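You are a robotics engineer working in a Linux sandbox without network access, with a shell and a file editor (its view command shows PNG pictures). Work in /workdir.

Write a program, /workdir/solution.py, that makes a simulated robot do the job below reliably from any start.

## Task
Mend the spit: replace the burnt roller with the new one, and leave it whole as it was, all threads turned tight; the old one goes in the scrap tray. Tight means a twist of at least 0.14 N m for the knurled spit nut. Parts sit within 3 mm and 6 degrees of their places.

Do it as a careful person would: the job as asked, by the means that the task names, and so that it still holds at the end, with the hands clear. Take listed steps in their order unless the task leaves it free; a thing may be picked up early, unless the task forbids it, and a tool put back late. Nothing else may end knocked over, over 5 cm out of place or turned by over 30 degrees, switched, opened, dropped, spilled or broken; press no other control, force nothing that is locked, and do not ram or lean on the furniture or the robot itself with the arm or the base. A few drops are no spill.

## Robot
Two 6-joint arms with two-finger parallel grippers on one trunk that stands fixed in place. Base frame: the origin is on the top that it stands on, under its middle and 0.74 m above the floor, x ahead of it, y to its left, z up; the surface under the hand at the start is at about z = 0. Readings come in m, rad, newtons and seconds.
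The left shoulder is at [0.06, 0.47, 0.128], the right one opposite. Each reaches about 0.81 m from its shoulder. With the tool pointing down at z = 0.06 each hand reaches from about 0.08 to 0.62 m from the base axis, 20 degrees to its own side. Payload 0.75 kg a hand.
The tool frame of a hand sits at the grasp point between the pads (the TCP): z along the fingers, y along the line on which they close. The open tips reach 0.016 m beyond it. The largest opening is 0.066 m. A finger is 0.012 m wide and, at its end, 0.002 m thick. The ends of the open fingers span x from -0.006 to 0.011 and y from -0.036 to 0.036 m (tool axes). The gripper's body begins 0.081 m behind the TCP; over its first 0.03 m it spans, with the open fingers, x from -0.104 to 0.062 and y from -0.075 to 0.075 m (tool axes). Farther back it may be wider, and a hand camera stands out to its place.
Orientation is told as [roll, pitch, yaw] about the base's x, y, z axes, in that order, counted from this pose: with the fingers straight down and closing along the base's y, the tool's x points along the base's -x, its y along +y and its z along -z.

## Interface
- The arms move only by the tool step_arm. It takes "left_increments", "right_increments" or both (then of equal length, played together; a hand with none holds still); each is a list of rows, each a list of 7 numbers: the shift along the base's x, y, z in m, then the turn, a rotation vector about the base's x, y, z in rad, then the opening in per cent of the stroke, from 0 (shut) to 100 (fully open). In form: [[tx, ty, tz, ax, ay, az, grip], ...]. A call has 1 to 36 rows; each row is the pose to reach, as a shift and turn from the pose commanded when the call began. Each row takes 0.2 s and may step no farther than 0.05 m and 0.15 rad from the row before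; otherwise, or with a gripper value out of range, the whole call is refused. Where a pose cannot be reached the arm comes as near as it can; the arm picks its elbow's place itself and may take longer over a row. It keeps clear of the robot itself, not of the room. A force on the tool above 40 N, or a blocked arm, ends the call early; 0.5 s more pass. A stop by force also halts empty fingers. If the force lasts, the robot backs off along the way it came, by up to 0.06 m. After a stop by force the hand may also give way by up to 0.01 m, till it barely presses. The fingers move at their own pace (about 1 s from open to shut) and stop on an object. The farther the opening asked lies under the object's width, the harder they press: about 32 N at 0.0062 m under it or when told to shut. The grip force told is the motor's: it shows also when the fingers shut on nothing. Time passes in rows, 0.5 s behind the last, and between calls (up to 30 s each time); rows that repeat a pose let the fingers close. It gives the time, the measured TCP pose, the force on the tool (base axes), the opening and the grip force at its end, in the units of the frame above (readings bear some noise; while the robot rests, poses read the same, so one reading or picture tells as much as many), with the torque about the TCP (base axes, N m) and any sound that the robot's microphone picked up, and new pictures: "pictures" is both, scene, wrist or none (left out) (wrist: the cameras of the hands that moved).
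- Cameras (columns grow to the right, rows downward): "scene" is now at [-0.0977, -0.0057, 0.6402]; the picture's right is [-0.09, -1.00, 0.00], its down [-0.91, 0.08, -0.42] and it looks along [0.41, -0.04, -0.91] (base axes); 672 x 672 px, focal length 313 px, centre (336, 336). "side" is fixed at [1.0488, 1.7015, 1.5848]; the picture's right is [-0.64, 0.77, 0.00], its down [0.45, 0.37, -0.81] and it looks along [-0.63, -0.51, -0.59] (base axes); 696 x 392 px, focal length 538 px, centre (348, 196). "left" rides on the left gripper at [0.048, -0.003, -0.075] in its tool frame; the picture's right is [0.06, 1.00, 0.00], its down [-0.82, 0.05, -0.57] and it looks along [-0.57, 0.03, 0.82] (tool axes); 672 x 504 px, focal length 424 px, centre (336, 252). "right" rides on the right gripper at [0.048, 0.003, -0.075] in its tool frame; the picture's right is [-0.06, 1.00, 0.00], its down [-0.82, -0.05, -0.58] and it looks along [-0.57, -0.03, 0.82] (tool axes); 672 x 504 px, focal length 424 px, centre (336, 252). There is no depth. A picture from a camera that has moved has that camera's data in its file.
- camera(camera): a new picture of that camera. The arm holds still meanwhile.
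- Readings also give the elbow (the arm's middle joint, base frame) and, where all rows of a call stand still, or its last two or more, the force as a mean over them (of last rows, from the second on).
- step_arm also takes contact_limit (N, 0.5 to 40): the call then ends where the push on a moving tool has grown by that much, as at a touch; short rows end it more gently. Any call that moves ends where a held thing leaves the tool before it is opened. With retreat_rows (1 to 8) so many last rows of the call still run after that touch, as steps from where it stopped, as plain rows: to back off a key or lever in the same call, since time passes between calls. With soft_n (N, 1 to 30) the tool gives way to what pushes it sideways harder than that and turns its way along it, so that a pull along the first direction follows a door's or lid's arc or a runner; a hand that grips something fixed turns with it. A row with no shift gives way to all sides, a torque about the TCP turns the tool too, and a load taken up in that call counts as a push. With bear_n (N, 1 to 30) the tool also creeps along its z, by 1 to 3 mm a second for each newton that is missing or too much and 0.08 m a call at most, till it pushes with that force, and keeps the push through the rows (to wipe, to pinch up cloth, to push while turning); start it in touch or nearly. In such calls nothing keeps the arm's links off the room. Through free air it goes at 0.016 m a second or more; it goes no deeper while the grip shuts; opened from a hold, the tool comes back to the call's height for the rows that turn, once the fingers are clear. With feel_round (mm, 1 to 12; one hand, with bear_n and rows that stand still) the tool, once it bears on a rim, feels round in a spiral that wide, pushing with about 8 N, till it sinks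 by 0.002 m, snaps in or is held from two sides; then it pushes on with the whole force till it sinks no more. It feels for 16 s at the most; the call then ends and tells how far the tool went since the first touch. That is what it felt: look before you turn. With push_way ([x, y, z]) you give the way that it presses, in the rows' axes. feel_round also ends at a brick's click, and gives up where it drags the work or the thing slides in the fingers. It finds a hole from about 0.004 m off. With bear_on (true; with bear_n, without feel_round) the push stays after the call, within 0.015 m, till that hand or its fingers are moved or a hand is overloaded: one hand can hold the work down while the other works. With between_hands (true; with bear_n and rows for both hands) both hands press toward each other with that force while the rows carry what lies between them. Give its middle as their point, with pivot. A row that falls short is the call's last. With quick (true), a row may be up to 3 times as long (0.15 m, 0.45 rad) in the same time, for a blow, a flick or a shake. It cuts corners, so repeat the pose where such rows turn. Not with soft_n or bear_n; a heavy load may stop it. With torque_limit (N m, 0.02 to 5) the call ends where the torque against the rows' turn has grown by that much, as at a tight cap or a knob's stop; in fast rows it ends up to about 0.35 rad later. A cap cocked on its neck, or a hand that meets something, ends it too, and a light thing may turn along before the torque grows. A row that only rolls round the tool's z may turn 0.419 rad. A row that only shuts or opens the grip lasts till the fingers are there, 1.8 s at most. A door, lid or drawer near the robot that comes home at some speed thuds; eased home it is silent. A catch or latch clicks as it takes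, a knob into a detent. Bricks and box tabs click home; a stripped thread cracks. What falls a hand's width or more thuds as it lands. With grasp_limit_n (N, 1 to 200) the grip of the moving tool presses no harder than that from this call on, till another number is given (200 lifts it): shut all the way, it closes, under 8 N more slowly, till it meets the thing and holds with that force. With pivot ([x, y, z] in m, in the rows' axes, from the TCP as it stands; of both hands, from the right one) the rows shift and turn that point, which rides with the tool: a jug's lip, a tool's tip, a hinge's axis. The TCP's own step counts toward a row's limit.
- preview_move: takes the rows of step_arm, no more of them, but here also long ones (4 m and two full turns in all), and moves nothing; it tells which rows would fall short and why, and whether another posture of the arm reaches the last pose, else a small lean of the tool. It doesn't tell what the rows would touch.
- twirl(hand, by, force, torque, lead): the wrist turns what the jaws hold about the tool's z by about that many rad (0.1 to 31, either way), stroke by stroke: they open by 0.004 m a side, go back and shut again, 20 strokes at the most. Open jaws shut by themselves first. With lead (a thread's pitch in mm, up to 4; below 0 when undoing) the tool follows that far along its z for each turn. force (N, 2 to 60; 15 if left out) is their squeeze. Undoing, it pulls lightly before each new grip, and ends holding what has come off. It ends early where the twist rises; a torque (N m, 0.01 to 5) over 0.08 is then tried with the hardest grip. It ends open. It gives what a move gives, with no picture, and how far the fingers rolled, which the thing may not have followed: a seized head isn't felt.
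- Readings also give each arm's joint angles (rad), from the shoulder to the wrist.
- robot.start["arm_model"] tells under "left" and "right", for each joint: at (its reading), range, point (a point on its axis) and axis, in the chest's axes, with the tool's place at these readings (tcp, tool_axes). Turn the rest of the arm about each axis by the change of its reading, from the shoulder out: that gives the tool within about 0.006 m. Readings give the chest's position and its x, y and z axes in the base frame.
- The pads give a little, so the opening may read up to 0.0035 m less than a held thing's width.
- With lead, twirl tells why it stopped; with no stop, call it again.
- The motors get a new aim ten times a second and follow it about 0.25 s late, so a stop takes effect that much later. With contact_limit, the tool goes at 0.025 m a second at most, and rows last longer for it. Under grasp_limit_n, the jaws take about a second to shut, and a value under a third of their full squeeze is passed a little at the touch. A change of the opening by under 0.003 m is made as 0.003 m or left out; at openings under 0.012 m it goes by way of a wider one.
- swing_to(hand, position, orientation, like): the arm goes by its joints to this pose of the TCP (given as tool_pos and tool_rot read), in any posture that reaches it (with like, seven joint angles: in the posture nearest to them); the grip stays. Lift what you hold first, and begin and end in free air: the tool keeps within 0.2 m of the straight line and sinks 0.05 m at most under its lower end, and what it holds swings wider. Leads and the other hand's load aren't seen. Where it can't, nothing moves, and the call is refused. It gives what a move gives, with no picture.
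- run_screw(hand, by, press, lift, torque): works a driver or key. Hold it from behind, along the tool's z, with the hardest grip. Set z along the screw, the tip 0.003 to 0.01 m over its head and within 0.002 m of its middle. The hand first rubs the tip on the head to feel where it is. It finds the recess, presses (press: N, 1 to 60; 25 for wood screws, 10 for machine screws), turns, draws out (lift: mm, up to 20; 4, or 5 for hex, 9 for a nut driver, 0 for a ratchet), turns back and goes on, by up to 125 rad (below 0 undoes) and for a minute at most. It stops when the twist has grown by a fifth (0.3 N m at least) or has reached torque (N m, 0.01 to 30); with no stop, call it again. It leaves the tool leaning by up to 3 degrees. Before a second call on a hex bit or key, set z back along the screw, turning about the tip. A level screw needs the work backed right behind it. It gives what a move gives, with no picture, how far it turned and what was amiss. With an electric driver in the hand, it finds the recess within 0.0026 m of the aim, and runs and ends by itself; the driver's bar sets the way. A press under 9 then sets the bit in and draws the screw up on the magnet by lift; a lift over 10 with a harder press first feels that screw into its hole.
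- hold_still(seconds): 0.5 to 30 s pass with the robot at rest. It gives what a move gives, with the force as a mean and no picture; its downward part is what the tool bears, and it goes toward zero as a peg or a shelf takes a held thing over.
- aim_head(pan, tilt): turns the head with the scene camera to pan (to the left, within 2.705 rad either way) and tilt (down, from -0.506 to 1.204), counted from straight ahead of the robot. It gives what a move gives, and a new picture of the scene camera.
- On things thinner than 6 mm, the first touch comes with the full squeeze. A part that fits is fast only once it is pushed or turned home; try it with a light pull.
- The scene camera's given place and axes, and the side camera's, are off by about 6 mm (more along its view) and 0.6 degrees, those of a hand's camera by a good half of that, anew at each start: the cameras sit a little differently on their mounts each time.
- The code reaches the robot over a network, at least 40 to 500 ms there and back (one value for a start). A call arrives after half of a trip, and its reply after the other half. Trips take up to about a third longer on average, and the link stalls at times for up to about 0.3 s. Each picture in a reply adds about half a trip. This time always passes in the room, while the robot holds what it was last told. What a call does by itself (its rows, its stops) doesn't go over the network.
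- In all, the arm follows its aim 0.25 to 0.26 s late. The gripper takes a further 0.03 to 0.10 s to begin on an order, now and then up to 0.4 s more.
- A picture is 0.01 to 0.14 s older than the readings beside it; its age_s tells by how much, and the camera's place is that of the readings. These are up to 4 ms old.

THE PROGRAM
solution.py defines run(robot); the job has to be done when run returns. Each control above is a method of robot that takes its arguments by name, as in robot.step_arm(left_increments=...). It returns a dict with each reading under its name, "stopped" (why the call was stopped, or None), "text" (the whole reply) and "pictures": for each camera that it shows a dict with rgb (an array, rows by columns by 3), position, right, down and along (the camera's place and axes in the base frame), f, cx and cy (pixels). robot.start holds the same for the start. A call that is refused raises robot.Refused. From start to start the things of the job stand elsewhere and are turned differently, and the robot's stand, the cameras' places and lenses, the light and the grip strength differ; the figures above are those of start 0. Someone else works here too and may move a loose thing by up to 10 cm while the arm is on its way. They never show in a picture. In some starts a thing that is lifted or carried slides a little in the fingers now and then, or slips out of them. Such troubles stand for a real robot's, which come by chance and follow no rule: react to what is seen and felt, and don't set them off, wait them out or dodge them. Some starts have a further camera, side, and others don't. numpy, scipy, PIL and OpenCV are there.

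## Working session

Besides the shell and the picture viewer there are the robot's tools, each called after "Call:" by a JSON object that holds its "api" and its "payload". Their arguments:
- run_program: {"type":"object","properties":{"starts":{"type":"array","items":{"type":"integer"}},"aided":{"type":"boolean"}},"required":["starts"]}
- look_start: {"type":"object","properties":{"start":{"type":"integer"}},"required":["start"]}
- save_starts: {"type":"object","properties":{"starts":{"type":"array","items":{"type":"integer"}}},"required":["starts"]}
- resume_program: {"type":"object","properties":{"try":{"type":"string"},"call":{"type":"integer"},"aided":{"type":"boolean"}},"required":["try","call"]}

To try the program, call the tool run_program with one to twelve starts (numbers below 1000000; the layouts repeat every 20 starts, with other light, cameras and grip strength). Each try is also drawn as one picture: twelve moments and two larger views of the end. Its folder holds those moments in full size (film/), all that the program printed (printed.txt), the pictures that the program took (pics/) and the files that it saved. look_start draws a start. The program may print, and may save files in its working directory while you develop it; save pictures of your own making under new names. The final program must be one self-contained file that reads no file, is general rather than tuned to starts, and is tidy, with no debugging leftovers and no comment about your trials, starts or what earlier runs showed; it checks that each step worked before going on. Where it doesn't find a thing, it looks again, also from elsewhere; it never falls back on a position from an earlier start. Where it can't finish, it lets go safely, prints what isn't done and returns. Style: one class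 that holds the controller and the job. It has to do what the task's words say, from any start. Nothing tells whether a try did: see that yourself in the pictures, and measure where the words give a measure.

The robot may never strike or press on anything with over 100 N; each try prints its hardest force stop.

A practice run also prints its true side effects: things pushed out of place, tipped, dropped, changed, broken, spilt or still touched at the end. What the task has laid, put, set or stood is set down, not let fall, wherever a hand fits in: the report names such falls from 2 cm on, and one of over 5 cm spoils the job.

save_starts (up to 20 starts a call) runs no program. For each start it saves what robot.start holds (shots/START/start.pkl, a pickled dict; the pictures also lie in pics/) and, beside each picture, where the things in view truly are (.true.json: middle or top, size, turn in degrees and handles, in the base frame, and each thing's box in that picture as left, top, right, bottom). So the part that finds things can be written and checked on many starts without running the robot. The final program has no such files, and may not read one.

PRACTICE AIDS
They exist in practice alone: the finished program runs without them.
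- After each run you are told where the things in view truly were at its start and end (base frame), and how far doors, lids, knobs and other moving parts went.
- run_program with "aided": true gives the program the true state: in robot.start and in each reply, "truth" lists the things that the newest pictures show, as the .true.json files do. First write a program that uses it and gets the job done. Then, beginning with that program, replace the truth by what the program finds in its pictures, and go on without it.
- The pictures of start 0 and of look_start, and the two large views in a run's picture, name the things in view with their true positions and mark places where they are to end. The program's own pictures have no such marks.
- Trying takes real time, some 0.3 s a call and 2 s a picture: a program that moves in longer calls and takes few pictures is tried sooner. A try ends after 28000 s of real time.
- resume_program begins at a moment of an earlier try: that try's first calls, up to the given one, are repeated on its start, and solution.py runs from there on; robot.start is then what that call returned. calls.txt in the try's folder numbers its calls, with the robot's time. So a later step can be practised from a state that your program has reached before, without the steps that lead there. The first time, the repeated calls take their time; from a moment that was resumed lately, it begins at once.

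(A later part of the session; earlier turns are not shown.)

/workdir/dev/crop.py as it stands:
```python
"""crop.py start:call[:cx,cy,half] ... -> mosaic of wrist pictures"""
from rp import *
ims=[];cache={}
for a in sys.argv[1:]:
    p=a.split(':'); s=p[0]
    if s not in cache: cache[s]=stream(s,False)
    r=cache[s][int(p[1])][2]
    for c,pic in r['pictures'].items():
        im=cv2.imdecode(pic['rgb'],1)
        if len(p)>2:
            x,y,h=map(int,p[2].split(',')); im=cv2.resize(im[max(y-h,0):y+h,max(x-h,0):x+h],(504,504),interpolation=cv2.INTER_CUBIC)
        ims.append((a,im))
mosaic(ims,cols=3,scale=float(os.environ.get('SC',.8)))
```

Call:
{"api": "run_program", "payload": {"starts": [161,163,167,168,173,175,166,171]}}

```text
start 161: the program ran to its end; ended at 602 s after 302 calls; force stops 0; side effects: none; picture: runs/023_start161/film.png
truly, at the start (base frame, m): spit stand middle [0.14, 0.057, 0.03], turned 55.0 degrees; spit spindle middle [0.14, 0.057, 0.121], turned 55.0 degrees; large roller middle [0.14, 0.057, 0.109], turned 55.0 degrees; new roller middle [0.149, 0.272, 0.026], turned -9.0 degrees; small roller middle [0.14, 0.057, 0.173], turned 55.0 degrees; end disc middle [0.14, 0.057, 0.193], turned 55.0 degrees; knurled spit nut middle [0.14, 0.057, 0.205], turned 55.0 degrees; spit end cap middle [0.14, 0.057, 0.225], turned 55.0 degrees; burnt roller middle [0.14, 0.057, 0.141], turned 55.0 degrees; cone spit scrap top [0.308, 0.181, 0.004], turned 41.0 degrees; scrap tray middle [0.308, 0.181, 0.018], turned 41.0 degrees; roller board middle [0.166, 0.235, 0.01], turned 45.0 degrees
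truly, at the end (base frame, m): spit stand middle [0.14, 0.057, 0.03], turned 55.0 degrees; spit spindle middle [0.14, 0.057, 0.121], turned 51.0 degrees; large roller middle [0.14, 0.057, 0.109], turned 53.0 degrees; new roller middle [0.14, 0.057, 0.141], turned -72.0 degrees; small roller middle [0.14, 0.057, 0.173], turned -124.0 degrees; end disc middle [0.14, 0.057, 0.193], turned 100.0 degrees; knurled spit nut middle [0.14, 0.057, 0.205], turned -164.0 degrees; spit end cap middle [0.14, 0.056, 0.226], turned -75.0 degrees; burnt roller middle [0.304, 0.176, 0.02], turned 147.0 degrees; cone spit scrap top [0.308, 0.181, 0.004], turned 41.0 degrees; roller board middle [0.166, 0.235, 0.01], turned 45.0 degrees; scrap tray middle [0.308, 0.181, 0.018], turned 41.0 degrees; cone spit leaflet middle [-0.191, 0.114, 0.133], turned 39.0 degrees
PLAN [('cap', 'low'), ('small roller', 'tilt')]
[32] Setback: the cap has left the fingers
[129] Setback: the small roller has left the fingers
[184] Setback: something is in the way of the small roller
[186] Setback: something is in the way of the small roller
[302] Setback: the cap is out of reach
[302] Setback: the cap is out of reach
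[302] Setback: the cap is out of reach
[302] Setback: the cap is out of reach
[302] Setback: the cap is out of reach
[302] Setback: the cap is out of reach
[302] Setback: the cap is out of reach
[302] Setback: the cap is out of reach

start 163: the program ran to its end; ended at 634 s after 318 calls; force stops 0; side effects: none; picture: runs/023_start163/film.png
truly, at the start (base frame, m): spit stand middle [0.211, 0.019, 0.03], turned 63.0 degrees; spit spindle middle [0.211, 0.019, 0.121], turned 63.0 degrees; large roller middle [0.211, 0.019, 0.109], turned 63.0 degrees; new roller middle [0.158, 0.295, 0.026], turned 161.0 degrees; small roller middle [0.211, 0.019, 0.173], turned 63.0 degrees; end disc middle [0.211, 0.019, 0.193], turned 63.0 degrees; knurled spit nut middle [0.211, 0.019, 0.205], turned 63.0 degrees; spit end cap middle [0.211, 0.019, 0.225], turned 63.0 degrees; burnt roller middle [0.211, 0.019, 0.141], turned 63.0 degrees; cone spit scrap top [0.34, 0.194, 0.004], turned 43.0 degrees; scrap tray middle [0.34, 0.194, 0.018], turned 43.0 degrees; roller board middle [0.167, 0.266, 0.01], turned 35.0 degrees
truly, at the end (base frame, m): spit stand middle [0.211, 0.019, 0.03], turned 63.0 degrees; spit spindle middle [0.211, 0.019, 0.121], turned 58.0 degrees; large roller middle [0.211, 0.02, 0.109], turned 58.0 degrees; new roller middle [0.211, 0.02, 0.141], turned 141.0 degrees; small roller middle [0.211, 0.02, 0.173], turned 58.0 degrees; end disc middle [0.211, 0.02, 0.193], turned -28.0 degrees; knurled spit nut middle [0.211, 0.019, 0.205], turned -129.0 degrees; spit end cap middle [0.248, 0.235, 0.012], turned 154.0 degrees; burnt roller middle [0.343, 0.191, 0.02], turned 93.0 degrees; cone spit scrap top [0.34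, 0.194, 0.004], turned 43.0 degrees; roller board middle [0.167, 0.266, 0.01], turned 35.0 degrees; scrap tray middle [0.34, 0.194, 0.018], turned 43.0 degrees; heater guard middle [0.316, 0.168, -0.17], turned 45.0 degrees; plate board middle [0.223, 0.145, -0.177], turned 45.0 degrees; lever board middle [0.085, 0.424, -0.178], turned 45.0 degrees; cone spit leaflet middle [-0.161, 0.136, 0.133], turned 50.0 degrees
PLAN [('nut', 'tilt'), ('disc', 'tilt')]
[111] Setback: the nut has left the fingers
[129] Setback: the disc has left the fingers
[302] Setback: the fingers haven't got the cap
[305] Setback: the cap isn't where it was
[311] Setback: the cap lies another way up
[312] Setback: the cap lies another way up
[313] Setback: the cap lies another way up
[314] Setback: the cap lies another way up
[315] Setback: the cap lies another way up
[316] Setback: the cap lies another way up
[317] Setback: the cap lies another way up
[318] Setback: the cap lies another way up

start 167: the program ran to its end; ended at 575 s after 283 calls; force stops 0; side effects: none; picture: runs/023_start167/film.png
truly, at the start (base frame, m): spit stand middle [0.253, 0.089, 0.03], turned 5.0 degrees; spit spindle middle [0.253, 0.089, 0.121], turned 5.0 degrees; large roller middle [0.253, 0.089, 0.109], turned 5.0 degrees; new roller middle [0.263, 0.371, 0.024], turned -127.0 degrees; small roller middle [0.253, 0.089, 0.173], turned 5.0 degrees; end disc middle [0.253, 0.089, 0.193], turned 5.0 degrees; knurled spit nut middle [0.253, 0.089, 0.205], turned 5.0 degrees; spit end cap middle [0.253, 0.089, 0.225], turned 5.0 degrees; burnt roller middle [0.253, 0.089, 0.141], turned 5.0 degrees; cone spit scrap top [0.381, 0.257, 0.004], turned 28.0 degrees; roller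 board middle [0.225, 0.327, 0.01], turned 42.0 degrees; scrap tray middle [0.381, 0.257, 0.018], turned 28.0 degrees
truly, at the end (base frame, m): spit stand middle [0.253, 0.089, 0.03], turned 5.0 degrees; spit spindle middle [0.253, 0.089, 0.121], turned 1.0 degrees; large roller middle [0.253, 0.089, 0.109], turned 1.0 degrees; new roller middle [0.253, 0.089, 0.141], turned 122.0 degrees; small roller middle [0.252, 0.089, 0.173], turned -11.0 degrees; end disc middle [0.252, 0.089, 0.193], turned 1.0 degrees; knurled spit nut middle [0.253, 0.089, 0.205], turned 137.0 degrees; spit end cap middle [0.122, 0.207, 0.009], turned 22.0 degrees; burnt roller middle [0.385, 0.253, 0.02], turned 35.0 degrees; cone spit scrap top [0.381, 0.257, 0.004], turned 28.0 degrees; scrap tray middle [0.381, 0.257, 0.018], turned 28.0 degrees; roller board middle [0.225, 0.327, 0.01], turned 42.0 degrees; cone spit leaflet middle [-0.113, 0.166, 0.133], turned 54.0 degrees
PLAN [('cap', 'tilt')]
[39] Setback: the cap has left the fingers
[175] Setback: the fingers haven't got the small roller
[178] Setback: the small roller isn't where it was
[283] Setback: the cap is out of reach
[283] Setback: the cap is out of reach
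[283] Setback: the cap is out of reach
[283] Setback: the cap is out of reach
[283] Setback: the cap is out of reach
[283] Setback: the cap is out of reach
[283] Setback: the cap is out of reach
[283] Setback: the cap is out of reach
[283] Setback: the cap is out of reach

start 168: the program ran to its end; ended at 286 s after 136 calls; force stops 0; side effects: cone spit nut is still touched; picture: runs/023_start168/film.png
truly, at the start (base frame, m): spit stand middle [0.308, -0.064, 0.03], turned -15.0 degrees; spit spindle middle [0.308, -0.064, 0.121], turned -15.0 degrees; large roller middle [0.308, -0.064, 0.109], turned -15.0 degrees; new roller middle [0.434, -0.265, 0.026], turned -94.0 degrees; small roller middle [0.308, -0.064, 0.173], turned -15.0 degrees; end disc middle [0.308, -0.064, 0.193], turned -15.0 degrees; knurled spit nut middle [0.308, -0.064, 0.205], turned -15.0 degrees; spit end cap middle [0.308, -0.064, 0.225], turned -15.0 degrees; burnt roller middle [0.308, -0.064, 0.141], turned -15.0 degrees; cone spit scrap top [0.256, -0.294, 0.004], turned -96.0 degrees; scrap tray middle [0.256, -0.294, 0.018], turned -96.0 degrees; green t-shirt middle [0.291, 0.633, 0.032], its own corners (two of the hem, then the upper outer ends) [[0.296, 0.554, 0.001], [0.287, 0.626, 0.001], [0.389, 0.682, 0.001], [0.214, 0.578, 0.001]], the middle of its top edge [0.313, 0.717, 0.005], 20% lying open; roller board middle [0.389, -0.276, 0.01], turned -90.0 degrees
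truly, at the end (base frame, m): spit stand middle [0.308, -0.064, 0.03], turned -15.0 degrees; spit spindle middle [0.309, -0.064, 0.121], turned -15.0 degrees; large roller middle [0.309, -0.064, 0.109], turned -15.0 degrees; new roller middle [0.434, -0.265, 0.026], turned -94.0 degrees; small roller middle [0.308, -0.064, 0.173], turned -15.0 degrees; end disc middle [0.309, -0.064, 0.193], turned -15.0 degrees; knurled spit nut middle [0.411, -0.168, 0.075], turned -55.0 degrees; spit end cap middle [0.164, -0.143, 0.012], turned -81.0 degrees; burnt roller middle [0.308, -0.064, 0.141], turned -15.0 degrees; cone spit scrap top [0.256, -0.294, 0.004], turned -96.0 degrees; roller board middle [0.389, -0.276, 0.01], turned -90.0 degrees; scrap tray middle [0.256, -0.294, 0.018], turned -96.0 degrees; cone spit leaflet middle [0.552, 0.088, 0.133], turned -97.0 degrees; lever board middle [0.59, -0.31, -0.178], turned -90.0 degrees; green t-shirt middle [0.291, 0.633, 0.032], its own corners (two of the hem, then the upper outer ends) [[0.296, 0.554, 0.001], [0.287, 0.626, 0.001], [0.389, 0.682, 0.001], [0.214, 0.578, 0.001]], the middle of its top edge [0.313, 0.717, 0.005], 20% lying open; valve board middle [0.59, 0.1, -0.179], turned -90.0 degrees
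PLAN [('cap', 'high'), ('nut', 'flip')]
[31] Setback: the cap has left the fingers
[136] Setback: there is no free place for the nut
[136] Setback: there is no free place for the nut
[136] Setback: there is no free place for the nut
[136] Setback: there is no free place for the nut
[136] Setback: there is no free place for the nut
[136] Setback: there is no free place for the nut
[136] Setback: there is no free place for the nut
[136] Setback: there is no free place for the nut
[136] Setback: there is no free place for the nut
[136] Setback: there is no free place for the nut
[136] Setback: there is no free place for the nut

start 173: the program ran to its end; ended at 804 s after 353 calls; force stops 0; side effects: none; picture: runs/023_start173/film.png
truly, at the start (base frame, m): spit stand middle [0.208, 0.05, 0.03], turned 59.0 degrees; spit spindle middle [0.208, 0.05, 0.121], turned 59.0 degrees; large roller middle [0.208, 0.05, 0.109], turned 59.0 degrees; new roller middle [0.236, 0.26, 0.026], turned 129.0 degrees; small roller middle [0.208, 0.05, 0.173], turned 59.0 degrees; burnt roller middle [0.208, 0.05, 0.141], turned 59.0 degrees; cone spit scrap top [0.386, 0.248, 0.004], turned 37.0 degrees; scrap tray middle [0.386, 0.248, 0.018], turned 37.0 degrees; roller board middle [0.233, 0.304, 0.01], turned 34.0 degrees
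truly, at the end (base frame, m): spit stand middle [0.208, 0.05, 0.03], turned 59.0 degrees; spit spindle middle [0.208, 0.05, 0.121], turned 55.0 degrees; large roller middle [0.207, 0.05, 0.109], turned 54.0 degrees; new roller middle [0.208, 0.049, 0.141], turned 76.0 degrees; small roller middle [0.208, 0.05, 0.173], turned 117.0 degrees; end disc middle [0.208, 0.05, 0.193], turned 69.0 degrees; knurled spit nut middle [0.208, 0.05, 0.205], turned -146.0 degrees; spit end cap middle [0.208, 0.05, 0.225], turned 74.0 degrees; burnt roller middle [0.387, 0.243, 0.02], turned 104.0 degrees; cone spit scrap top [0.386, 0.248, 0.004], turned 37.0 degrees; roller board middle [0.233, 0.304, 0.01], turned 34.0 degrees; scrap tray middle [0.386, 0.248, 0.018], turned 37.0 degrees
PLAN [('small roller', 'flip'), ('nut', 'tilt')]
[99] Setback: the nut has left the fingers
[126] Setback: the small roller has left the fingers

start 175: the program ran to its end; ended at 729 s after 372 calls; force stops 0; side effects: none; picture: runs/023_start175/film.png
truly, at the start (base frame, m): spit stand middle [0.141, 0.115, 0.03], turned 36.0 degrees; spit spindle middle [0.141, 0.115, 0.121], turned 36.0 degrees; large roller middle [0.141, 0.115, 0.109], turned 36.0 degrees; new roller middle [0.262, 0.34, 0.026], turned -122.0 degrees; small roller middle [0.141, 0.115, 0.173], turned 36.0 degrees; end disc middle [0.141, 0.115, 0.193], turned 36.0 degrees; knurled spit nut middle [0.141, 0.115, 0.205], turned 36.0 degrees; spit end cap middle [0.141, 0.115, 0.225], turned 36.0 degrees; burnt roller middle [0.141, 0.115, 0.141], turned 36.0 degrees; cone spit scrap top [0.388, 0.24, 0.004], turned 41.0 degrees; roller board middle [0.271, 0.311, 0.01], turned 47.0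 degrees; scrap tray middle [0.388, 0.24, 0.018], turned 41.0 degrees
truly, at the end (base frame, m): spit stand middle [0.141, 0.115, 0.03], turned 36.0 degrees; spit spindle middle [0.141, 0.115, 0.121], turned 32.0 degrees; large roller middle [0.141, 0.115, 0.109], turned 33.0 degrees; new roller middle [0.141, 0.115, 0.141], turned 159.0 degrees; small roller middle [0.141, 0.115, 0.173], turned -169.0 degrees; end disc middle [0.141, 0.115, 0.193], turned 55.0 degrees; knurled spit nut middle [0.141, 0.115, 0.205], turned 163.0 degrees; spit end cap middle [0.141, 0.115, 0.225], turned -144.0 degrees; burnt roller middle [0.389, 0.234, 0.02], turned 143.0 degrees; cone spit scrap top [0.388, 0.24, 0.004], turned 41.0 degrees; roller board middle [0.271, 0.311, 0.01], turned 47.0 degrees; scrap tray middle [0.388, 0.24, 0.018], turned 41.0 degrees
PLAN [('cap', 'flip'), ('small roller', 'tilt')]
[141] Setback: the small roller has left the fingers
[329] Setback: something is in the way of the cap
[330] Setback: something is in the way of the cap
[331] Setback: something is in the way of the cap

start 166: the program ran to its end; ended at 674 s after 314 calls; force stops 0; side effects: none; picture: runs/023_start166/film.png
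truly, at the start (base frame, m): spit stand middle [0.134, 0.11, 0.03], turned 34.0 degrees; spit spindle middle [0.134, 0.11, 0.121], turned 34.0 degrees; large roller middle [0.134, 0.11, 0.109], turned 34.0 degrees; new roller middle [0.182, 0.305, 0.026], turned 161.0 degrees; small roller middle [0.134, 0.11, 0.173], turned 34.0 degrees; end disc middle [0.134, 0.11, 0.193], turned 34.0 degrees; knurled spit nut middle [0.134, 0.11, 0.205], turned 34.0 degrees; spit end cap middle [0.134, 0.11, 0.225], turned 34.0 degrees; burnt roller middle [0.134, 0.11, 0.141], turned 34.0 degrees; cone spit scrap top [0.352, 0.227, 0.004], turned 45.0 degrees; roller board middle [0.195, 0.273, 0.01], turned 38.0 degrees; scrap tray middle [0.352, 0.227, 0.018], turned 45.0 degrees
truly, at the end (base frame, m): spit stand middle [0.134, 0.11, 0.03], turned 34.0 degrees; spit spindle middle [0.134, 0.11, 0.121], turned 31.0 degrees; large roller middle [0.134, 0.111, 0.109], turned 32.0 degrees; new roller middle [0.134, 0.11, 0.141], turned 152.0 degrees; small roller middle [0.134, 0.111, 0.173], turned 58.0 degrees; end disc middle [0.134, 0.111, 0.193], turned 71.0 degrees; knurled spit nut middle [0.134, 0.11, 0.205], turned -170.0 degrees; spit end cap middle [0.134, 0.11, 0.225], turned 51.0 degrees; burnt roller middle [0.356, 0.221, 0.02], turned 142.0 degrees; cone spit scrap top [0.352, 0.227, 0.004], turned 45.0 degrees; roller board middle [0.195, 0.273, 0.01], turned 38.0 degrees; scrap tray middle [0.352, 0.227, 0.018], turned 45.0 degrees
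PLAN [('small roller', 'high'), ('nut', 'carry')]
[98] Setback: the nut has left the fingers
[125] Setback: the small roller has left the fingers

start 171: the program ran to its end; ended at 762 s after 372 calls; force stops 0; side effects: cone spit tip is still touched; picture: runs/023_start171/film.png
truly, at the start (base frame, m): spit stand middle [0.193, -0.013, 0.03], turned 26.0 degrees; spit spindle middle [0.193, -0.013, 0.121], turned 26.0 degrees; large roller middle [0.193, -0.013, 0.109], turned 26.0 degrees; new roller middle [0.218, 0.324, 0.026], turned 137.0 degrees; small roller middle [0.193, -0.013, 0.173], turned 26.0 degrees; end disc middle [0.193, -0.013, 0.193], turned 26.0 degrees; knurled spit nut middle [0.193, -0.013, 0.205], turned 26.0 degrees; spit end cap middle [0.193, -0.013, 0.225], turned 26.0 degrees; burnt roller middle [0.193, -0.013, 0.141], turned 26.0 degrees; cone spit scrap top [0.336, 0.19, 0.004], turned 55.0 degrees; scrap tray middle [0.336, 0.19, 0.018], turned 55.0 degrees; roller board middle [0.196, 0.294, 0.01], turned 35.0 degrees
truly, at the end (base frame, m): spit stand middle [0.193, -0.013, 0.03], turned 26.0 degrees; spit spindle middle [0.193, -0.013, 0.121], turned 22.0 degrees; large roller middle [0.193, -0.014, 0.109], turned 22.0 degrees; new roller middle [0.193, -0.014, 0.141], turned 58.0 degrees; small roller middle [0.193, -0.014, 0.173], turned -127.0 degrees; end disc middle [0.193, -0.013, 0.193], turned 19.0 degrees; knurled spit nut middle [0.193, -0.013, 0.205], turned -159.0 degrees; spit end cap middle [0.313, -0.18, 0.061], turned -38.0 degrees; burnt roller middle [0.333, 0.176, 0.02], turned 72.0 degrees; cone spit scrap top [0.336, 0.19, 0.004], turned 55.0 degrees; scrap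 tray middle [0.336, 0.19, 0.018], turned 55.0 degrees; roller board middle [0.196, 0.294, 0.01], turned 35.0 degrees
PLAN [('cap', 'tilt'), ('nut', 'low')]
[45] Setback: the cap has left the fingers
[114] Setback: the nut has left the fingers
[145] Setback: something is in the way of the disc
[302] Setback: the cap isn't where it was
[314] Setback: the cap lies another way up
[315] Setback: the cap isn't where it was
[321] Setback: the cap isn't where it was
[338] Setback: the cap doesn't go over the spindle
[340] Setback: something is in the way of the cap
[347] Setback: the cap isn't where it was
[371] Setback: something is in the way of the cap
[372] Setback: something is in the way of the cap
```

```bash
cd /workdir && f(){ grep -v "miss" runs/023_start$1/dbg.txt | cut -c1-190; }; echo == 161; f 161 | grep -A22 "DROP cap" ; f 161 | grep -B8 -A26 "in the way" | head -50; echo == 163; f 163 | grep -B4 -A34 "haven't got the cap"; echo == 167; f 167 | grep -A14 "DROP cap"
```

```text
== 161
[29 71] DROP cap low
[32 76] Setback: the cap has left the fingers
[37 85] STEP locate ('cap',)
[39 95]    shows dark 0.31292724609375 1.0
[39 95]    spindle 0.73 0.7 [65, 57, 51] [145.7   55.89 226.24] [-0.1  -0.19]
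[43 104]    cand [0.18 0.12 0.  ] [0.28 0.16 0.13 0.1 ] [0.67 0.78] [0.25 0.25 0.94] 6
[43 104]    cand [-0.04 -0.11  0.  ] [0.33 0.21 0.   0.  ] [0.68] [ 0.92 -0.38 -0.01] 4
[43 104]    cand [ 0.12 -0.29  0.  ] [0.42 0.   0.   0.  ] [] [-0.25 -0.25  0.93] 2
[43 104]    cand [ 0.15 -0.26  0.  ] [0.42 0.   0.   0.  ] [] [0.24 0.24 0.94] 1
[43 104]    cand [-0.08 -0.41  0.  ] [0.17 0.17 0.16 0.  ] [] [-0.24 -0.24  0.94] 2
[43 104] STEP transfer ('nut', None)
[43 104]    grip nut left 9.0 [-1.31  0.16  1.4  -0.14  1.5   1.05]
[44 109]    spindle 0.73 0.7 [66, 48] [145.42  56.04 226.28] [-0.06 -0.25]
[49 115]    spindle 0.74 0.86 [109] [146.    55.82 226.62] [0.05 0.05]
[52 118]    grasp nut 0.0265
[53 121]    twist -3.94 0.6 0.0264 [0.25, -0.38, -0.08] False
[56 127]    spindle 0.75 1.0 [121] [145.11  56.89 225.98] [0.34 0.42]
[58 130]    grasp nut 0.0279
[59 134]    twist -5.79 1.5 0.0269 [-0.07, -0.36, -0.04] False
[62 140]    spindle 0.77 1.0 [125] [145.15  56.66 225.89] [0.26 0.3 ]
[65 144]    grasp nut 0.0277
[66 148]    twist -5.79 2.4 0.0267 [-0.16, -0.4, -0.01] False
[69 154]    spindle 0.77 1.0 [121] [145.13  56.93 226.06] [0.27 0.37]
[174 357] STEP transfer ('small roller', 'spit')
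[174 357]    grip small roller right 57.0 [0.88 0.6  1.55 0.8  0.59 1.85]
[176 367]    any way up 50.8 50.8 [-0.   -0.99 -0.12]
[176 367]    part small roller 0.98 1.0 [361.06  46.29  18.91] [1.16 0.08 1.36] [-0.   -0.99 -0.12]
[182 374]    grasp small roller 0.0337
[183 376]    park [ 0.22 -0.09  0.  ] [0. 0. 1.] [ 0.92  0.87  1.18  0.58  1.92 -2.52]
[184 380]    held small roller 0.96 [22.24 -0.08 23.13] [-0.02 -0.08 -0.25] [-0.07  0.75  0.16]
[184 380]    shows shaded wood 0.2150342987804878 0.8541666666666666
[184 380] Setback: something is in the way of the small roller
[184 380]    park [ 0.26 -0.07  0.  ] [0. 0. 1.] [ 0.97  0.25  2.4  -0.55 -0.57  0.29]
[186 390]    held small roller 0.98 [22.1  -0.   23.24] [-0.14  0.08  0.11] [-0.03 -0.33  0.04]
[186 390]    shows shaded wood 0.0 0.0
[186 390] Setback: something is in the way of the small roller
[186 390]    park [ 0.19 -0.12  0.  ] [0. 0. 1.] [ 0.95  0.14  2.61 -0.85 -0.71  0.34]
[187 392]    held small roller 0.95 [22.13 -0.05 23.32] [ 0.04 -0.05  0.08] [-0.02  0.23  0.05]
[187 392]    shows shaded wood 0.838671875 0.625
[190 395]    set down [1.33 2.12 3.59]
[193 399]    part small roller 0.73 0.51 [ 186.63 -116.93    1.1 ] [0.31 0.95 1.1 ] [-0. -0.  1.]
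[193 399] STEP transfer ('small roller', 'spit')
[193 399]    grip small roller right 22.0 [ 1.21  0.07  2.25  0.09  0.44 -0.18]
[195 411]    part small roller 0.9 0.97 [ 185.5  -117.83    0.85] [-1.13 -0.9  -0.25] [-0. -0.  1.]
[199 417]    grasp small roller 0.035
[201 422]    held small roller 0.8 [12.07 -0.06 30.07] [ 0.01 -0.06  0.26] [-0.01  0.33  0.  ]
[201 422]    spindle 0.78 0.59 [42, -3] [143.88  56.31 225.89] [0.11 0.18]
[207 428]    lowered 0.212 [ 1.11  0.35 -2.96]
[208 429]    lowered 0.197 [ 0.48  0.41 -3.21]
[209 431]    lowered 0.154 [0.05 1.12 2.85]
[212 436]    spindle 0.83 0.97 [87, 48] [144.4   55.76 225.75] [-0.17  0.38]
[212 436] STEP transfer ('disc', 'spit')
[212 436]    grip disc left 9.0 [-0.75 -0.18  2.56 -0.01  0.6   0.04]
[214 442]    part disc 0.93 1.0 [235.09 305.55   1.09] [0.3  0.12 0.09] [-0.  0.  1.]
[217 447]    grasp disc 0.0328
[219 452]    held disc 0.98 [ 2.75 -0.02 19.66] [-0.56 -0.02  0.73] [ 0.09 -0.05 -0.01]
[219 452]    spindle 0.85 1.0 [88, 47] [144.7   55.74 226.04] [0.11 0.17]
[224 457]    lowered 0.212 [-0.26  1.1  -0.98]
[225 458]    lowered 0.197 [-0.25  0.43 -0.28]
[226 459]    lowered 0.186 [-0.45 -1.41  3.55]
[229 463]    spindle 0.83 0.65 [65, 2] [144.92  56.14 226.61] [0.19 0.36]
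[229 463] STEP transfer ('nut', 'spit')
== 163
[298 576] STEP transfer ('cap', 'spit')
[298 576]    grip cap left 0.0 [-1.14  0.18  2.09 -0.    0.87  1.48]
[299 580]    part cap 0.94 1.0 [204.46 159.61  -0.05] [-0.67 -0.3  -0.04] [0. 0. 1.]
[302 585]    grasp cap 0.0
[302 585] Setback: the fingers haven't got the cap
[304 588] STEP transfer ('cap', 'spit')
[304 588]    grip cap left 0.0 [-1.14  0.18  2.09 -0.    0.87  1.47]
[305 589]    part cap 0.0 1.0 [195.44 149.87  -0.03] [-9.02 -9.73  0.03] [0. 0. 1.]
[305 589] Setback: the cap isn't where it was
[305 589] STEP locate ('cap',)
[309 604]    cand [0.25 0.24 0.  ] [0.48 0.45 0.43 0.31] [1.   0.94 0.83 1.  ] [0.01 0.02 1.  ] 10
[309 604]    cand [-0.03 -0.07  0.  ] [ 0.42  0.31  0.   -0.  ] [0.8 0.8] [-0.01  1.    0.  ] 7
[309 604]    cand [-0.06 -0.11  0.  ] [0.44 0.22 0.   0.  ] [0.88] [-0.92 -0.38 -0.01] 7
[310 609]    any way up 3.5 7.250000000000002 [ 0.05 -0.01 -1.  ]
[310 609]    part cap 0.66 1.0 [252.23 234.93  22.88] [ 0.51 -3.16 19.35] [ 0.05 -0.01 -1.  ]
[310 609] STEP transfer ('cap', 'spit')
[310 609]    grip cap left -149.0 [-0.7  -0.1   2.61 -1.12  0.31  1.65]
[311 612]    any way up 8.100000000000001 15.600000000000001 [-0.    0.01  1.  ]
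[311 612]    part cap 0.94 0.8 [250.77 234.54   0.11] [ -1.46  -0.38 -22.77] [-0.    0.01  1.  ]
[311 612] Setback: the cap lies another way up
[311 612] STEP transfer ('cap', 'spit')
[311 612]    grip cap left 0.0 [-0.89  0.06  2.25 -0.01  0.82  2.78]
[312 614]    any way up 1.9500000000000008 8.250000000000004 [ 0.04 -0.02 -1.  ]
[312 614]    part cap 0.69 1.0 [252.62 234.83  23.03] [ 1.85  0.29 22.92] [ 0.04 -0.02 -1.  ]
[312 614] Setback: the cap lies another way up
[312 614] STEP transfer ('cap', 'spit')
[312 614]    grip cap left -149.0 [-0.69 -0.1   2.61 -1.14  0.32  1.68]
[313 617]    any way up 8.100000000000001 18.350000000000005 [0. 0. 1.]
[313 617]    part cap 0.95 0.9 [250.77 234.87  -0.31] [ -1.85   0.03 -23.34] [0. 0. 1.]
[313 617] Setback: the cap lies another way up
[313 617] STEP transfer ('cap', 'spit')
[313 617]    grip cap left 0.0 [-0.89  0.07  2.25 -0.    0.82  2.78]
[314 619]    any way up 3.05 11.250000000000004 [ 0.03 -0.02 -1.  ]
[314 619]    part cap 0.77 1.0 [252.13 234.59  22.  ] [ 1.36 -0.28 22.3 ] [ 0.03 -0.02 -1.  ]
[314 619] Setback: the cap lies another way up
[314 619] STEP transfer ('cap', 'spit')
[314 619]    grip cap left -149.0 [-1.08 -0.1   2.62  1.21  0.31 -1.67]
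[315 623]    any way up 10.100000000000003 21.1 [-0. -0.  1.]
[315 623]    part cap 0.95 1.0 [251.32 234.73   0.02] [ -0.81   0.14 -21.98] [-0. -0.  1.]
== 167
[35 85] DROP cap tilt
[37 90] tilted at 0.04
[39 93] Setback: the cap has left the fingers
[41 97] STEP locate ('cap',)
[46 119]    cand [0.13 0.21 0.  ] [0.34 0.31 0.27 0.23] [0.79 0.78 0.82 0.88] [ 0.39 -0.92  0.01] 11
[46 119]    cand [-0.05 -0.13  0.  ] [0.3 0.3 0.  0. ] [0.74] [ 0.92 -0.39  0.  ] 5
[46 119]    cand [0.04 0.2  0.  ] [0.3  0.23 0.19 0.18] [0.63] [0.01 0.33 0.94] 3
[46 119]    cand [-0.06 -0.39  0.  ] [0.33 0.   0.   0.  ] [] [-0.38 -0.93 -0.  ] 2
[46 119]    cand [0.01 0.16 0.  ] [0.18 0.18 0.16 0.11] [0.75] [ 0.7   0.71 -0.  ] 6
[47 127]    any way up 28.000000000000004 28.000000000000004 [ 0.38 -0.93  0.01]
[47 127]    part cap 0.92 1.0 [122.28 213.32   7.27] [ 0.73 -1.01 -1.16] [ 0.38 -0.93  0.01]
[47 127] STEP transfer ('nut', None)
[47 127]    grip nut left 0.0 [-1.09  0.26  1.26  0.    1.62 -0.04]
[48 131]    spindle 0.9 0.95 [131, 86] [260.88  88.65 226.25] [0.15 0.03]
[53 137]    spindle 0.84 1.0 [164] [261.32  88.42 225.8 ] [ 0.19 -0.03]
```

```bash
cd /workdir/dev && SC=.8 python crop.py 161:39 161:184 163:310 163:312:330,150,80 163:311 163:313
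```

```text
(no output)
```

View /workdir/v/a.png

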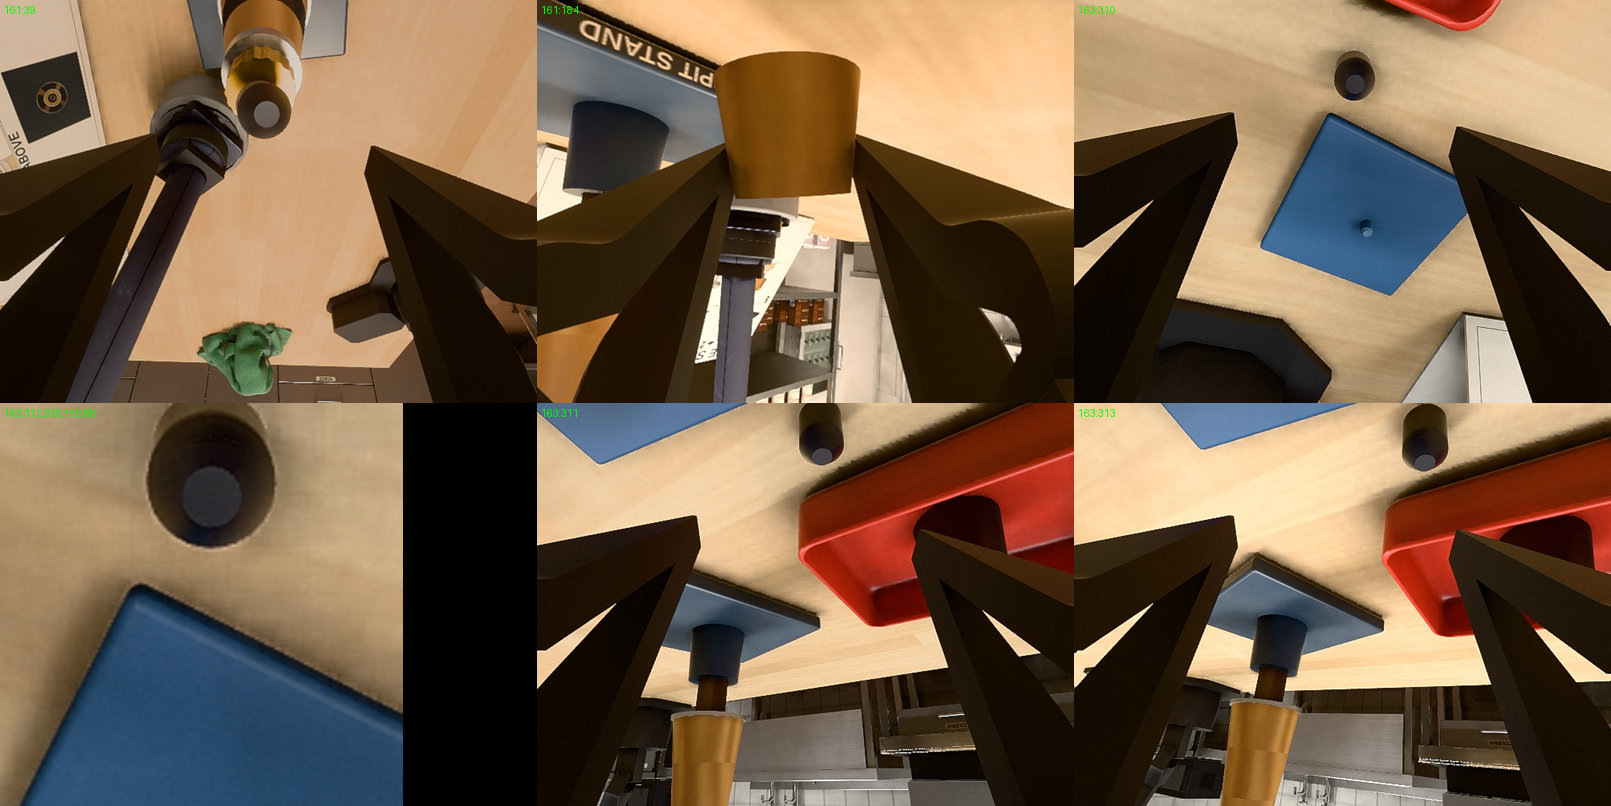

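```bash
cd /workdir && f(){ grep -v "miss" runs/023_start$1/dbg.txt | cut -c1-170; }; echo == 171; f 171 | grep -A12 "DROP cap" ; f 171 | grep -B3 -A3 "in the way of the disc"; f 171 | sed -n '/\[30[01] /,$p' | grep -v cand; echo == 168; f 168 | grep -A14 "DROP nut flip"; echo == 173;  f 173 | grep -A24 "DROP small roller flip"; cd dev;  SC=.6 python crop.py 171:145 171:302 171:314 171:315 171:321 171:340
```

```text
== 171
[41 91] DROP cap tilt
[43 96] tilted at 0.04
[45 99] Setback: the cap has left the fingers
[47 103] STEP locate ('cap',)
[52 125]    cand [ 0.32 -0.15  0.  ] [0.47 0.39 0.38 0.27] [0.71 0.82 0.82 0.63] [-0.39 -0.92 -0.01] 8
[52 125]    cand [-0.03  0.11  0.  ] [0.46 0.33 0.   0.  ] [0.68 0.65] [0.92 0.39 0.  ] 4
[52 125]    cand [ 0.16 -0.03  0.  ] [0.38 0.34 0.   0.  ] [] [0.92 0.4  0.03] 0
[52 125]    cand [0.01 0.08 0.  ] [0.28 0.27 0.   0.  ] [0.71 0.68] [0.92 0.39 0.  ] 6
[52 125]    cand [ 0.26 -0.06  0.  ] [0.23 0.22 0.18 0.  ] [0.64] [ 0.71  0.71 -0.  ] 4
[53 130]    any way up -6.95 8.500000000000004 [-0.67 -0.74 -0.03]
[53 130]    part cap 0.62 1.0 [ 329.53 -141.74    8.62] [ 3.27  2.03 -0.6 ] [-0.67 -0.74 -0.03]
[53 130] STEP transfer ('nut', None)
[53 130]    grip nut right 0.0 [ 1.27  0.43  1.    0.    1.71 -0.04]
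[144 292]    park [ 0.26 -0.12  0.  ] [0. 0. 1.] [ 1.04  0.33  1.87 -0.    0.95  2.09]
[145 296]    held disc 0.76 [ 5.42 -0.11 18.62] [ 0.66 -0.11  0.38] [ 0.15  0.48 -0.01]
[145 296]    shows shaded wood 0.6444444444444445 0.9375
[145 296] Setback: something is in the way of the disc
[145 296]    park [ 0.15 -0.21  0.  ] [0. 0. 1.] [ 1.23 -0.    2.35 -0.    0.78  0.44]
[146 302]    held disc 0.98 [ 5.21 -0.04 18.41] [-0.21  0.07 -0.21] [-0.23 -0.96  0.  ]
[146 302]    shows shaded wood 1.0 0.875
[301 590]    spindle 0.76 0.91 [88, 53] [197.12 -14.97 226.41] [0.18 0.11]
[301 590] STEP transfer ('cap', 'spit')
[301 590]    grip cap right -65.0 [ 0.9   0.18  2.19 -0.1   0.31  0.16]
[302 595]    any way up -0.5 3.6000000000000014 [-0.74  0.67 -0.06]
[302 595]    part cap 0.52 1.0 [ 329.63 -154.28   11.29] [  0.11 -12.54   2.67] [-0.74  0.67 -0.06]
[302 595] Setback: the cap isn't where it was
[302 595] STEP locate ('cap',)
[313 630]    any way up -5.5 7.150000000000002 [-0.69 -0.73  0.03]
[313 630]    part cap 0.58 1.0 [ 329.5  -142.16    8.37] [-4.5  10.08 -0.16] [-0.69 -0.73  0.03]
[313 630] STEP transfer ('cap', 'spit')
[313 630]    grip cap right -65.0 [ 0.9   0.2   2.14 -0.09  0.4   0.16]
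[314 633]    any way up -1.5 5.500000000000002 [-0.74  0.68 -0.03]
[314 633]    part cap 0.56 1.0 [ 329.97 -153.91   10.14] [  0.47 -11.75   1.77] [-0.74  0.68 -0.03]
[314 633] Setback: the cap lies another way up
[314 633] STEP transfer ('cap', 'spit')
[314 633]    grip cap right -65.0 [ 1.11  0.46  1.72 -0.5   1.15  2.1 ]
[315 635]    any way up -12.5 2.250000000000001 [-0.93 -0.36 -0.01]
[315 635]    part cap 0.49 1.0 [ 332.86 -147.16    9.16] [ 2.89  6.75 -0.98] [-0.93 -0.36 -0.01]
[315 635] Setback: the cap isn't where it was
[315 635] STEP locate ('cap',)
[320 654]    any way up -4.3500000000000005 11.050000000000002 [-0.67 -0.74  0.01]
[320 654]    part cap 0.67 1.0 [ 329.31 -141.56    8.03] [ 6.78 18.88 -1.35] [-0.67 -0.74  0.01]
[320 654] STEP transfer ('cap', 'spit')
[320 654]    grip cap right -65.0 [ 0.9   0.19  2.16 -0.07  0.37  0.13]
[321 656]    any way up -2.4999999999999996 3.5000000000000018 [-0.74  0.67 -0.05]
[321 656]    part cap 0.52 1.0 [ 329.94 -154.01   10.86] [  0.63 -12.45   2.83] [-0.74  0.67 -0.05]
[321 656] Setback: the cap isn't where it was
[321 656] STEP locate ('cap',)
[326 675]    any way up 7.000000000000002 8.050000000000002 [-0.68 -0.73 -0.01]
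[326 675]    part cap 0.62 1.0 [ 320.59 -152.22    3.28] [ 1.02  1.2  -1.52] [0.23 0.25 0.94]
[326 675] STEP transfer ('cap', 'spit')
[326 675]    grip cap right 0.0 [0.88 0.6  1.42 0.01 1.46 0.08]
[327 677]    any way up 7.150000000000001 7.150000000000001 [0.26 0.27 0.93]
[327 677]    part cap 0.67 1.0 [ 319.88 -152.69    3.22] [-0.71 -0.47 -0.06] [0.26 0.28 0.92]
[331 683]    grasp cap 0.0168
[333 688]    held cap 0.37 [ 4.22  0.02 18.61] [ 0.17  0.02 -0.28] [-0.08  0.99  0.  ]
[333 688]    spindle 0.72 0.86 [72, 38] [197.18 -14.93 226.57] [0.18 0.22]
[338 694]    lowered 0.21 [-2.3  -1.23 18.82]
[338 694] Setback: the cap doesn't go over the spindle
[339 695]    park [ 0.32 -0.11  0.  ] [0. 0. 1.] [ 0.94  0.47  1.63 -0.    1.04  0.16]
[340 698]    held cap 0.37 [ 4.07 -0.02 18.68] [ 0.02 -0.02 -0.21] [ 0.01  0.72 -0.  ]
[340 698]    shows shaded wood 0.39316860465116277 0.8958333333333334
[340 698] Setback: something is in the way of the cap
[340 698]    park [ 0.3  -0.14  0.  ] [0. 0. 1.] [ 0.95  0.35  1.83  0.    0.96 -0.1 ]
[341 700]    held cap 0.41 [ 4.12 -0.   18.68] [ 0.07 -0.   -0.21] [ 0.02  0.91 -0.  ]
[341 700]    shows shaded wood 0.8704805595930233 0.8958333333333334
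[344 703]    set down [0.91 1.56 6.63]
[347 708]    part cap 0.34 1.0 [ 296.51 -128.17    0.04] [ 0.6  15.27  0.04] [0. 0. 1.]
[347 708] Setback: the cap isn't where it was
[347 708] STEP locate ('cap',)
[352 725]    any way up 18.95 16.95 [-0.38 -0.93 -0.  ]
[352 725]    part cap 0.84 1.0 [ 306.31 -112.69    5.45] [-0.49  1.85 -3.35] [-0.38 -0.93 -0.01]
[352 725] STEP transfer ('cap', 'spit')
[352 725]    grip cap right -65.0 [ 0.9   0.23  2.13  0.34  0.37 -0.57]
[353 727]    any way up 19.5 20.6 [-0.38 -0.92 -0.01]
[353 727]    part cap 0.84 1.0 [ 306.5  -111.03    6.9 ] [0.2  1.66 1.45] [-0.37 -0.93 -0.03]
[357 733]    grasp cap 0.0168
[358 735]    park [ 0.28 -0.14  0.01] [1. 0. 0.] [ 0.79  0.52  1.6   0.31  1.35 -2.47]
[359 740]    held cap 0.87 [-5.26 -0.06 15.39] [ 0.02 -0.06 -2.41] [0.04 1.37 0.05]
[359 740]    shows shaded wood 1.0 1.0
[362 744]    set down [-1.25  0.58  2.29]
[365 748]    any way up 21.5 21.5 [ 1.    0.   -0.01]
[365 748]    part cap 0.88 1.0 [ 282.66 -144.26    7.75] [ 0.41  0.16 -1.25] [ 1.    0.   -0.01]
[365 748] STEP transfer ('cap', 'spit')
[365 748]    grip cap right -40.0 [ 0.69  0.79  1.33  0.52  1.75 -2.55]
[366 750]    any way up 14.200000000000005 13.200000000000005 [ 1.   -0.   -0.01]
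[366 750]    part cap 0.77 1.0 [ 281.11 -144.04    7.32] [-1.55  0.22 -0.43] [ 1.   -0.   -0.01]
[369 756]    grasp cap 0.0165
[370 757]    park [ 0.3  -0.14  0.  ] [0. 0. 1.] [ 0.97  0.84  1.12 -0.05  1.88 -0.07]
[371 760]    held cap 0.74 [-3.82  0.03 19.33] [-1.06  0.03 -1.37] [-0.12  0.65 -0.1 ]
[371 760]    shows shaded wood 0.26167111280487804 0.8541666666666666
[371 760] Setback: something is in the way of the cap
[371 760]    park [ 0.27 -0.17  0.  ] [0. 0. 1.] [0.92 0.68 1.42 0.08 1.73 0.12]
[372 762]    held cap 1.0 [-2.9   0.05 17.91] [ 0.91  0.02 -1.42] [-0.31  0.48 -0.26]
[372 762]    shows shaded wood 0.24390243902439024 0.8541666666666666
[372 762] Setback: something is in the way of the cap
[372 762] END ['large roller', 'new roller', 'small roller', 'disc', 'nut'] True True
== 168
[123 260] DROP nut flip
[123 260]    park [ 0.42 -0.17  0.  ] [0. 0. 1.] [0.69 0.52 1.52 0.   1.1  1.47]
[124 264]    held nut 0.68 [ 2.11 -0.01 21.62] [ 0.69 -0.02 -1.2 ] [-0.03  0.06  0.01]
[124 264]    shows shaded wood 1.0 0.75
[127 268]    set down [-0.56  0.21  4.52]
[130 272]    part nut 0.88 1.0 [ 419.17 -170.04    0.13] [-0.27 -0.25  0.13] [-0.  0.  1.]
[130 272]    grip nut right -142.0 [ 0.84  0.31  2.06 -1.09  0.39  1.53]
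[135 285]    grasp nut 0.0272
[136 286] Setback: there is no free place for the nut
[136 286] Setback: there is no free place for the nut
[136 286] Setback: there is no free place for the nut
[136 286] Setback: there is no free place for the nut
[136 286] Setback: there is no free place for the nut
[136 286] Setback: there is no free place for the nut
[136 286] Setback: there is no free place for the nut
== 173
[136 334] DROP small roller flip
[136 334]    park [0.35 0.1  0.  ] [0. 0. 1.] [-0.91  0.52  1.49 -0.    1.13  0.4 ]
[137 338]    held small roller 0.85 [ 2.39  0.23 34.09] [-1.45  0.23  3.3 ] [-0.56  0.27  0.  ]
[137 338]    shows shaded wood 1.0 0.9166666666666666
[140 343]    set down [ 0.4  -0.05  2.61]
[143 348]    part small roller 0.94 1.0 [350.86 100.49  -0.23] [ 0.46  0.55 -0.23] [-0. -0.  1.]
[143 348]    grip small roller right -121.0 [ 0.83  1.    0.94  1.13  1.13 -1.75]
[150 366]    grasp small roller 0.0342
[151 368]    park [ 0.26 -0.09  0.02] [ 0.99  0.   -0.12] [ 1.25  0.36  1.86 -0.54  0.86 -1.55]
[152 375]    held small roller 0.54 [-4.44 -0.02  4.4 ] [ 0.51 -0.02  0.77] [-0.08  4.21  0.15]
[152 375]    shows shaded wood 1.0 1.0
[155 380]    set down [-1.22  2.31  5.05]
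[158 385]    any way up -5.749999999999999 60.349999999999994 [-0.99  0.02 -0.12]
[158 385]    part small roller 0.89 1.0 [291.04 -86.84  18.61] [28.13  0.86 -1.38] [-0.99  0.02 -0.12]
[158 385] STEP transfer ('burnt roller', 'tray')
[158 385]    grip burnt roller left 0.0 [-1.23  0.33  1.37  0.    1.44  0.08]
[160 393]    spindle 0.98 1.0 [93, 53] [209.19  48.4  225.83] [-0.04 -0.01]
[163 399]    grasp burnt roller 0.0431
[165 405]    held burnt roller 0.63 [ 2.75  0.1  30.43] [-0.07  0.1   0.06] [-0.18  0.37 -0.  ]
[165 405]    shows red 1.0 0.7708333333333334
[168 410]    set down [ 1.55 -1.19  5.83]
[171 415]    part burnt roller 0.96 1.0 [387.76 242.53   3.59] [ 0.03  0.78 -0.41] [-0. -0.  1.]
[171 415]    shows red 1.0 0.8125
[171 415] STEP transfer ('new roller', 'spit')
[171 415]    grip new roller left 0.0 [-0.85 -0.04  2.31  0.    0.88 -0.33]
```

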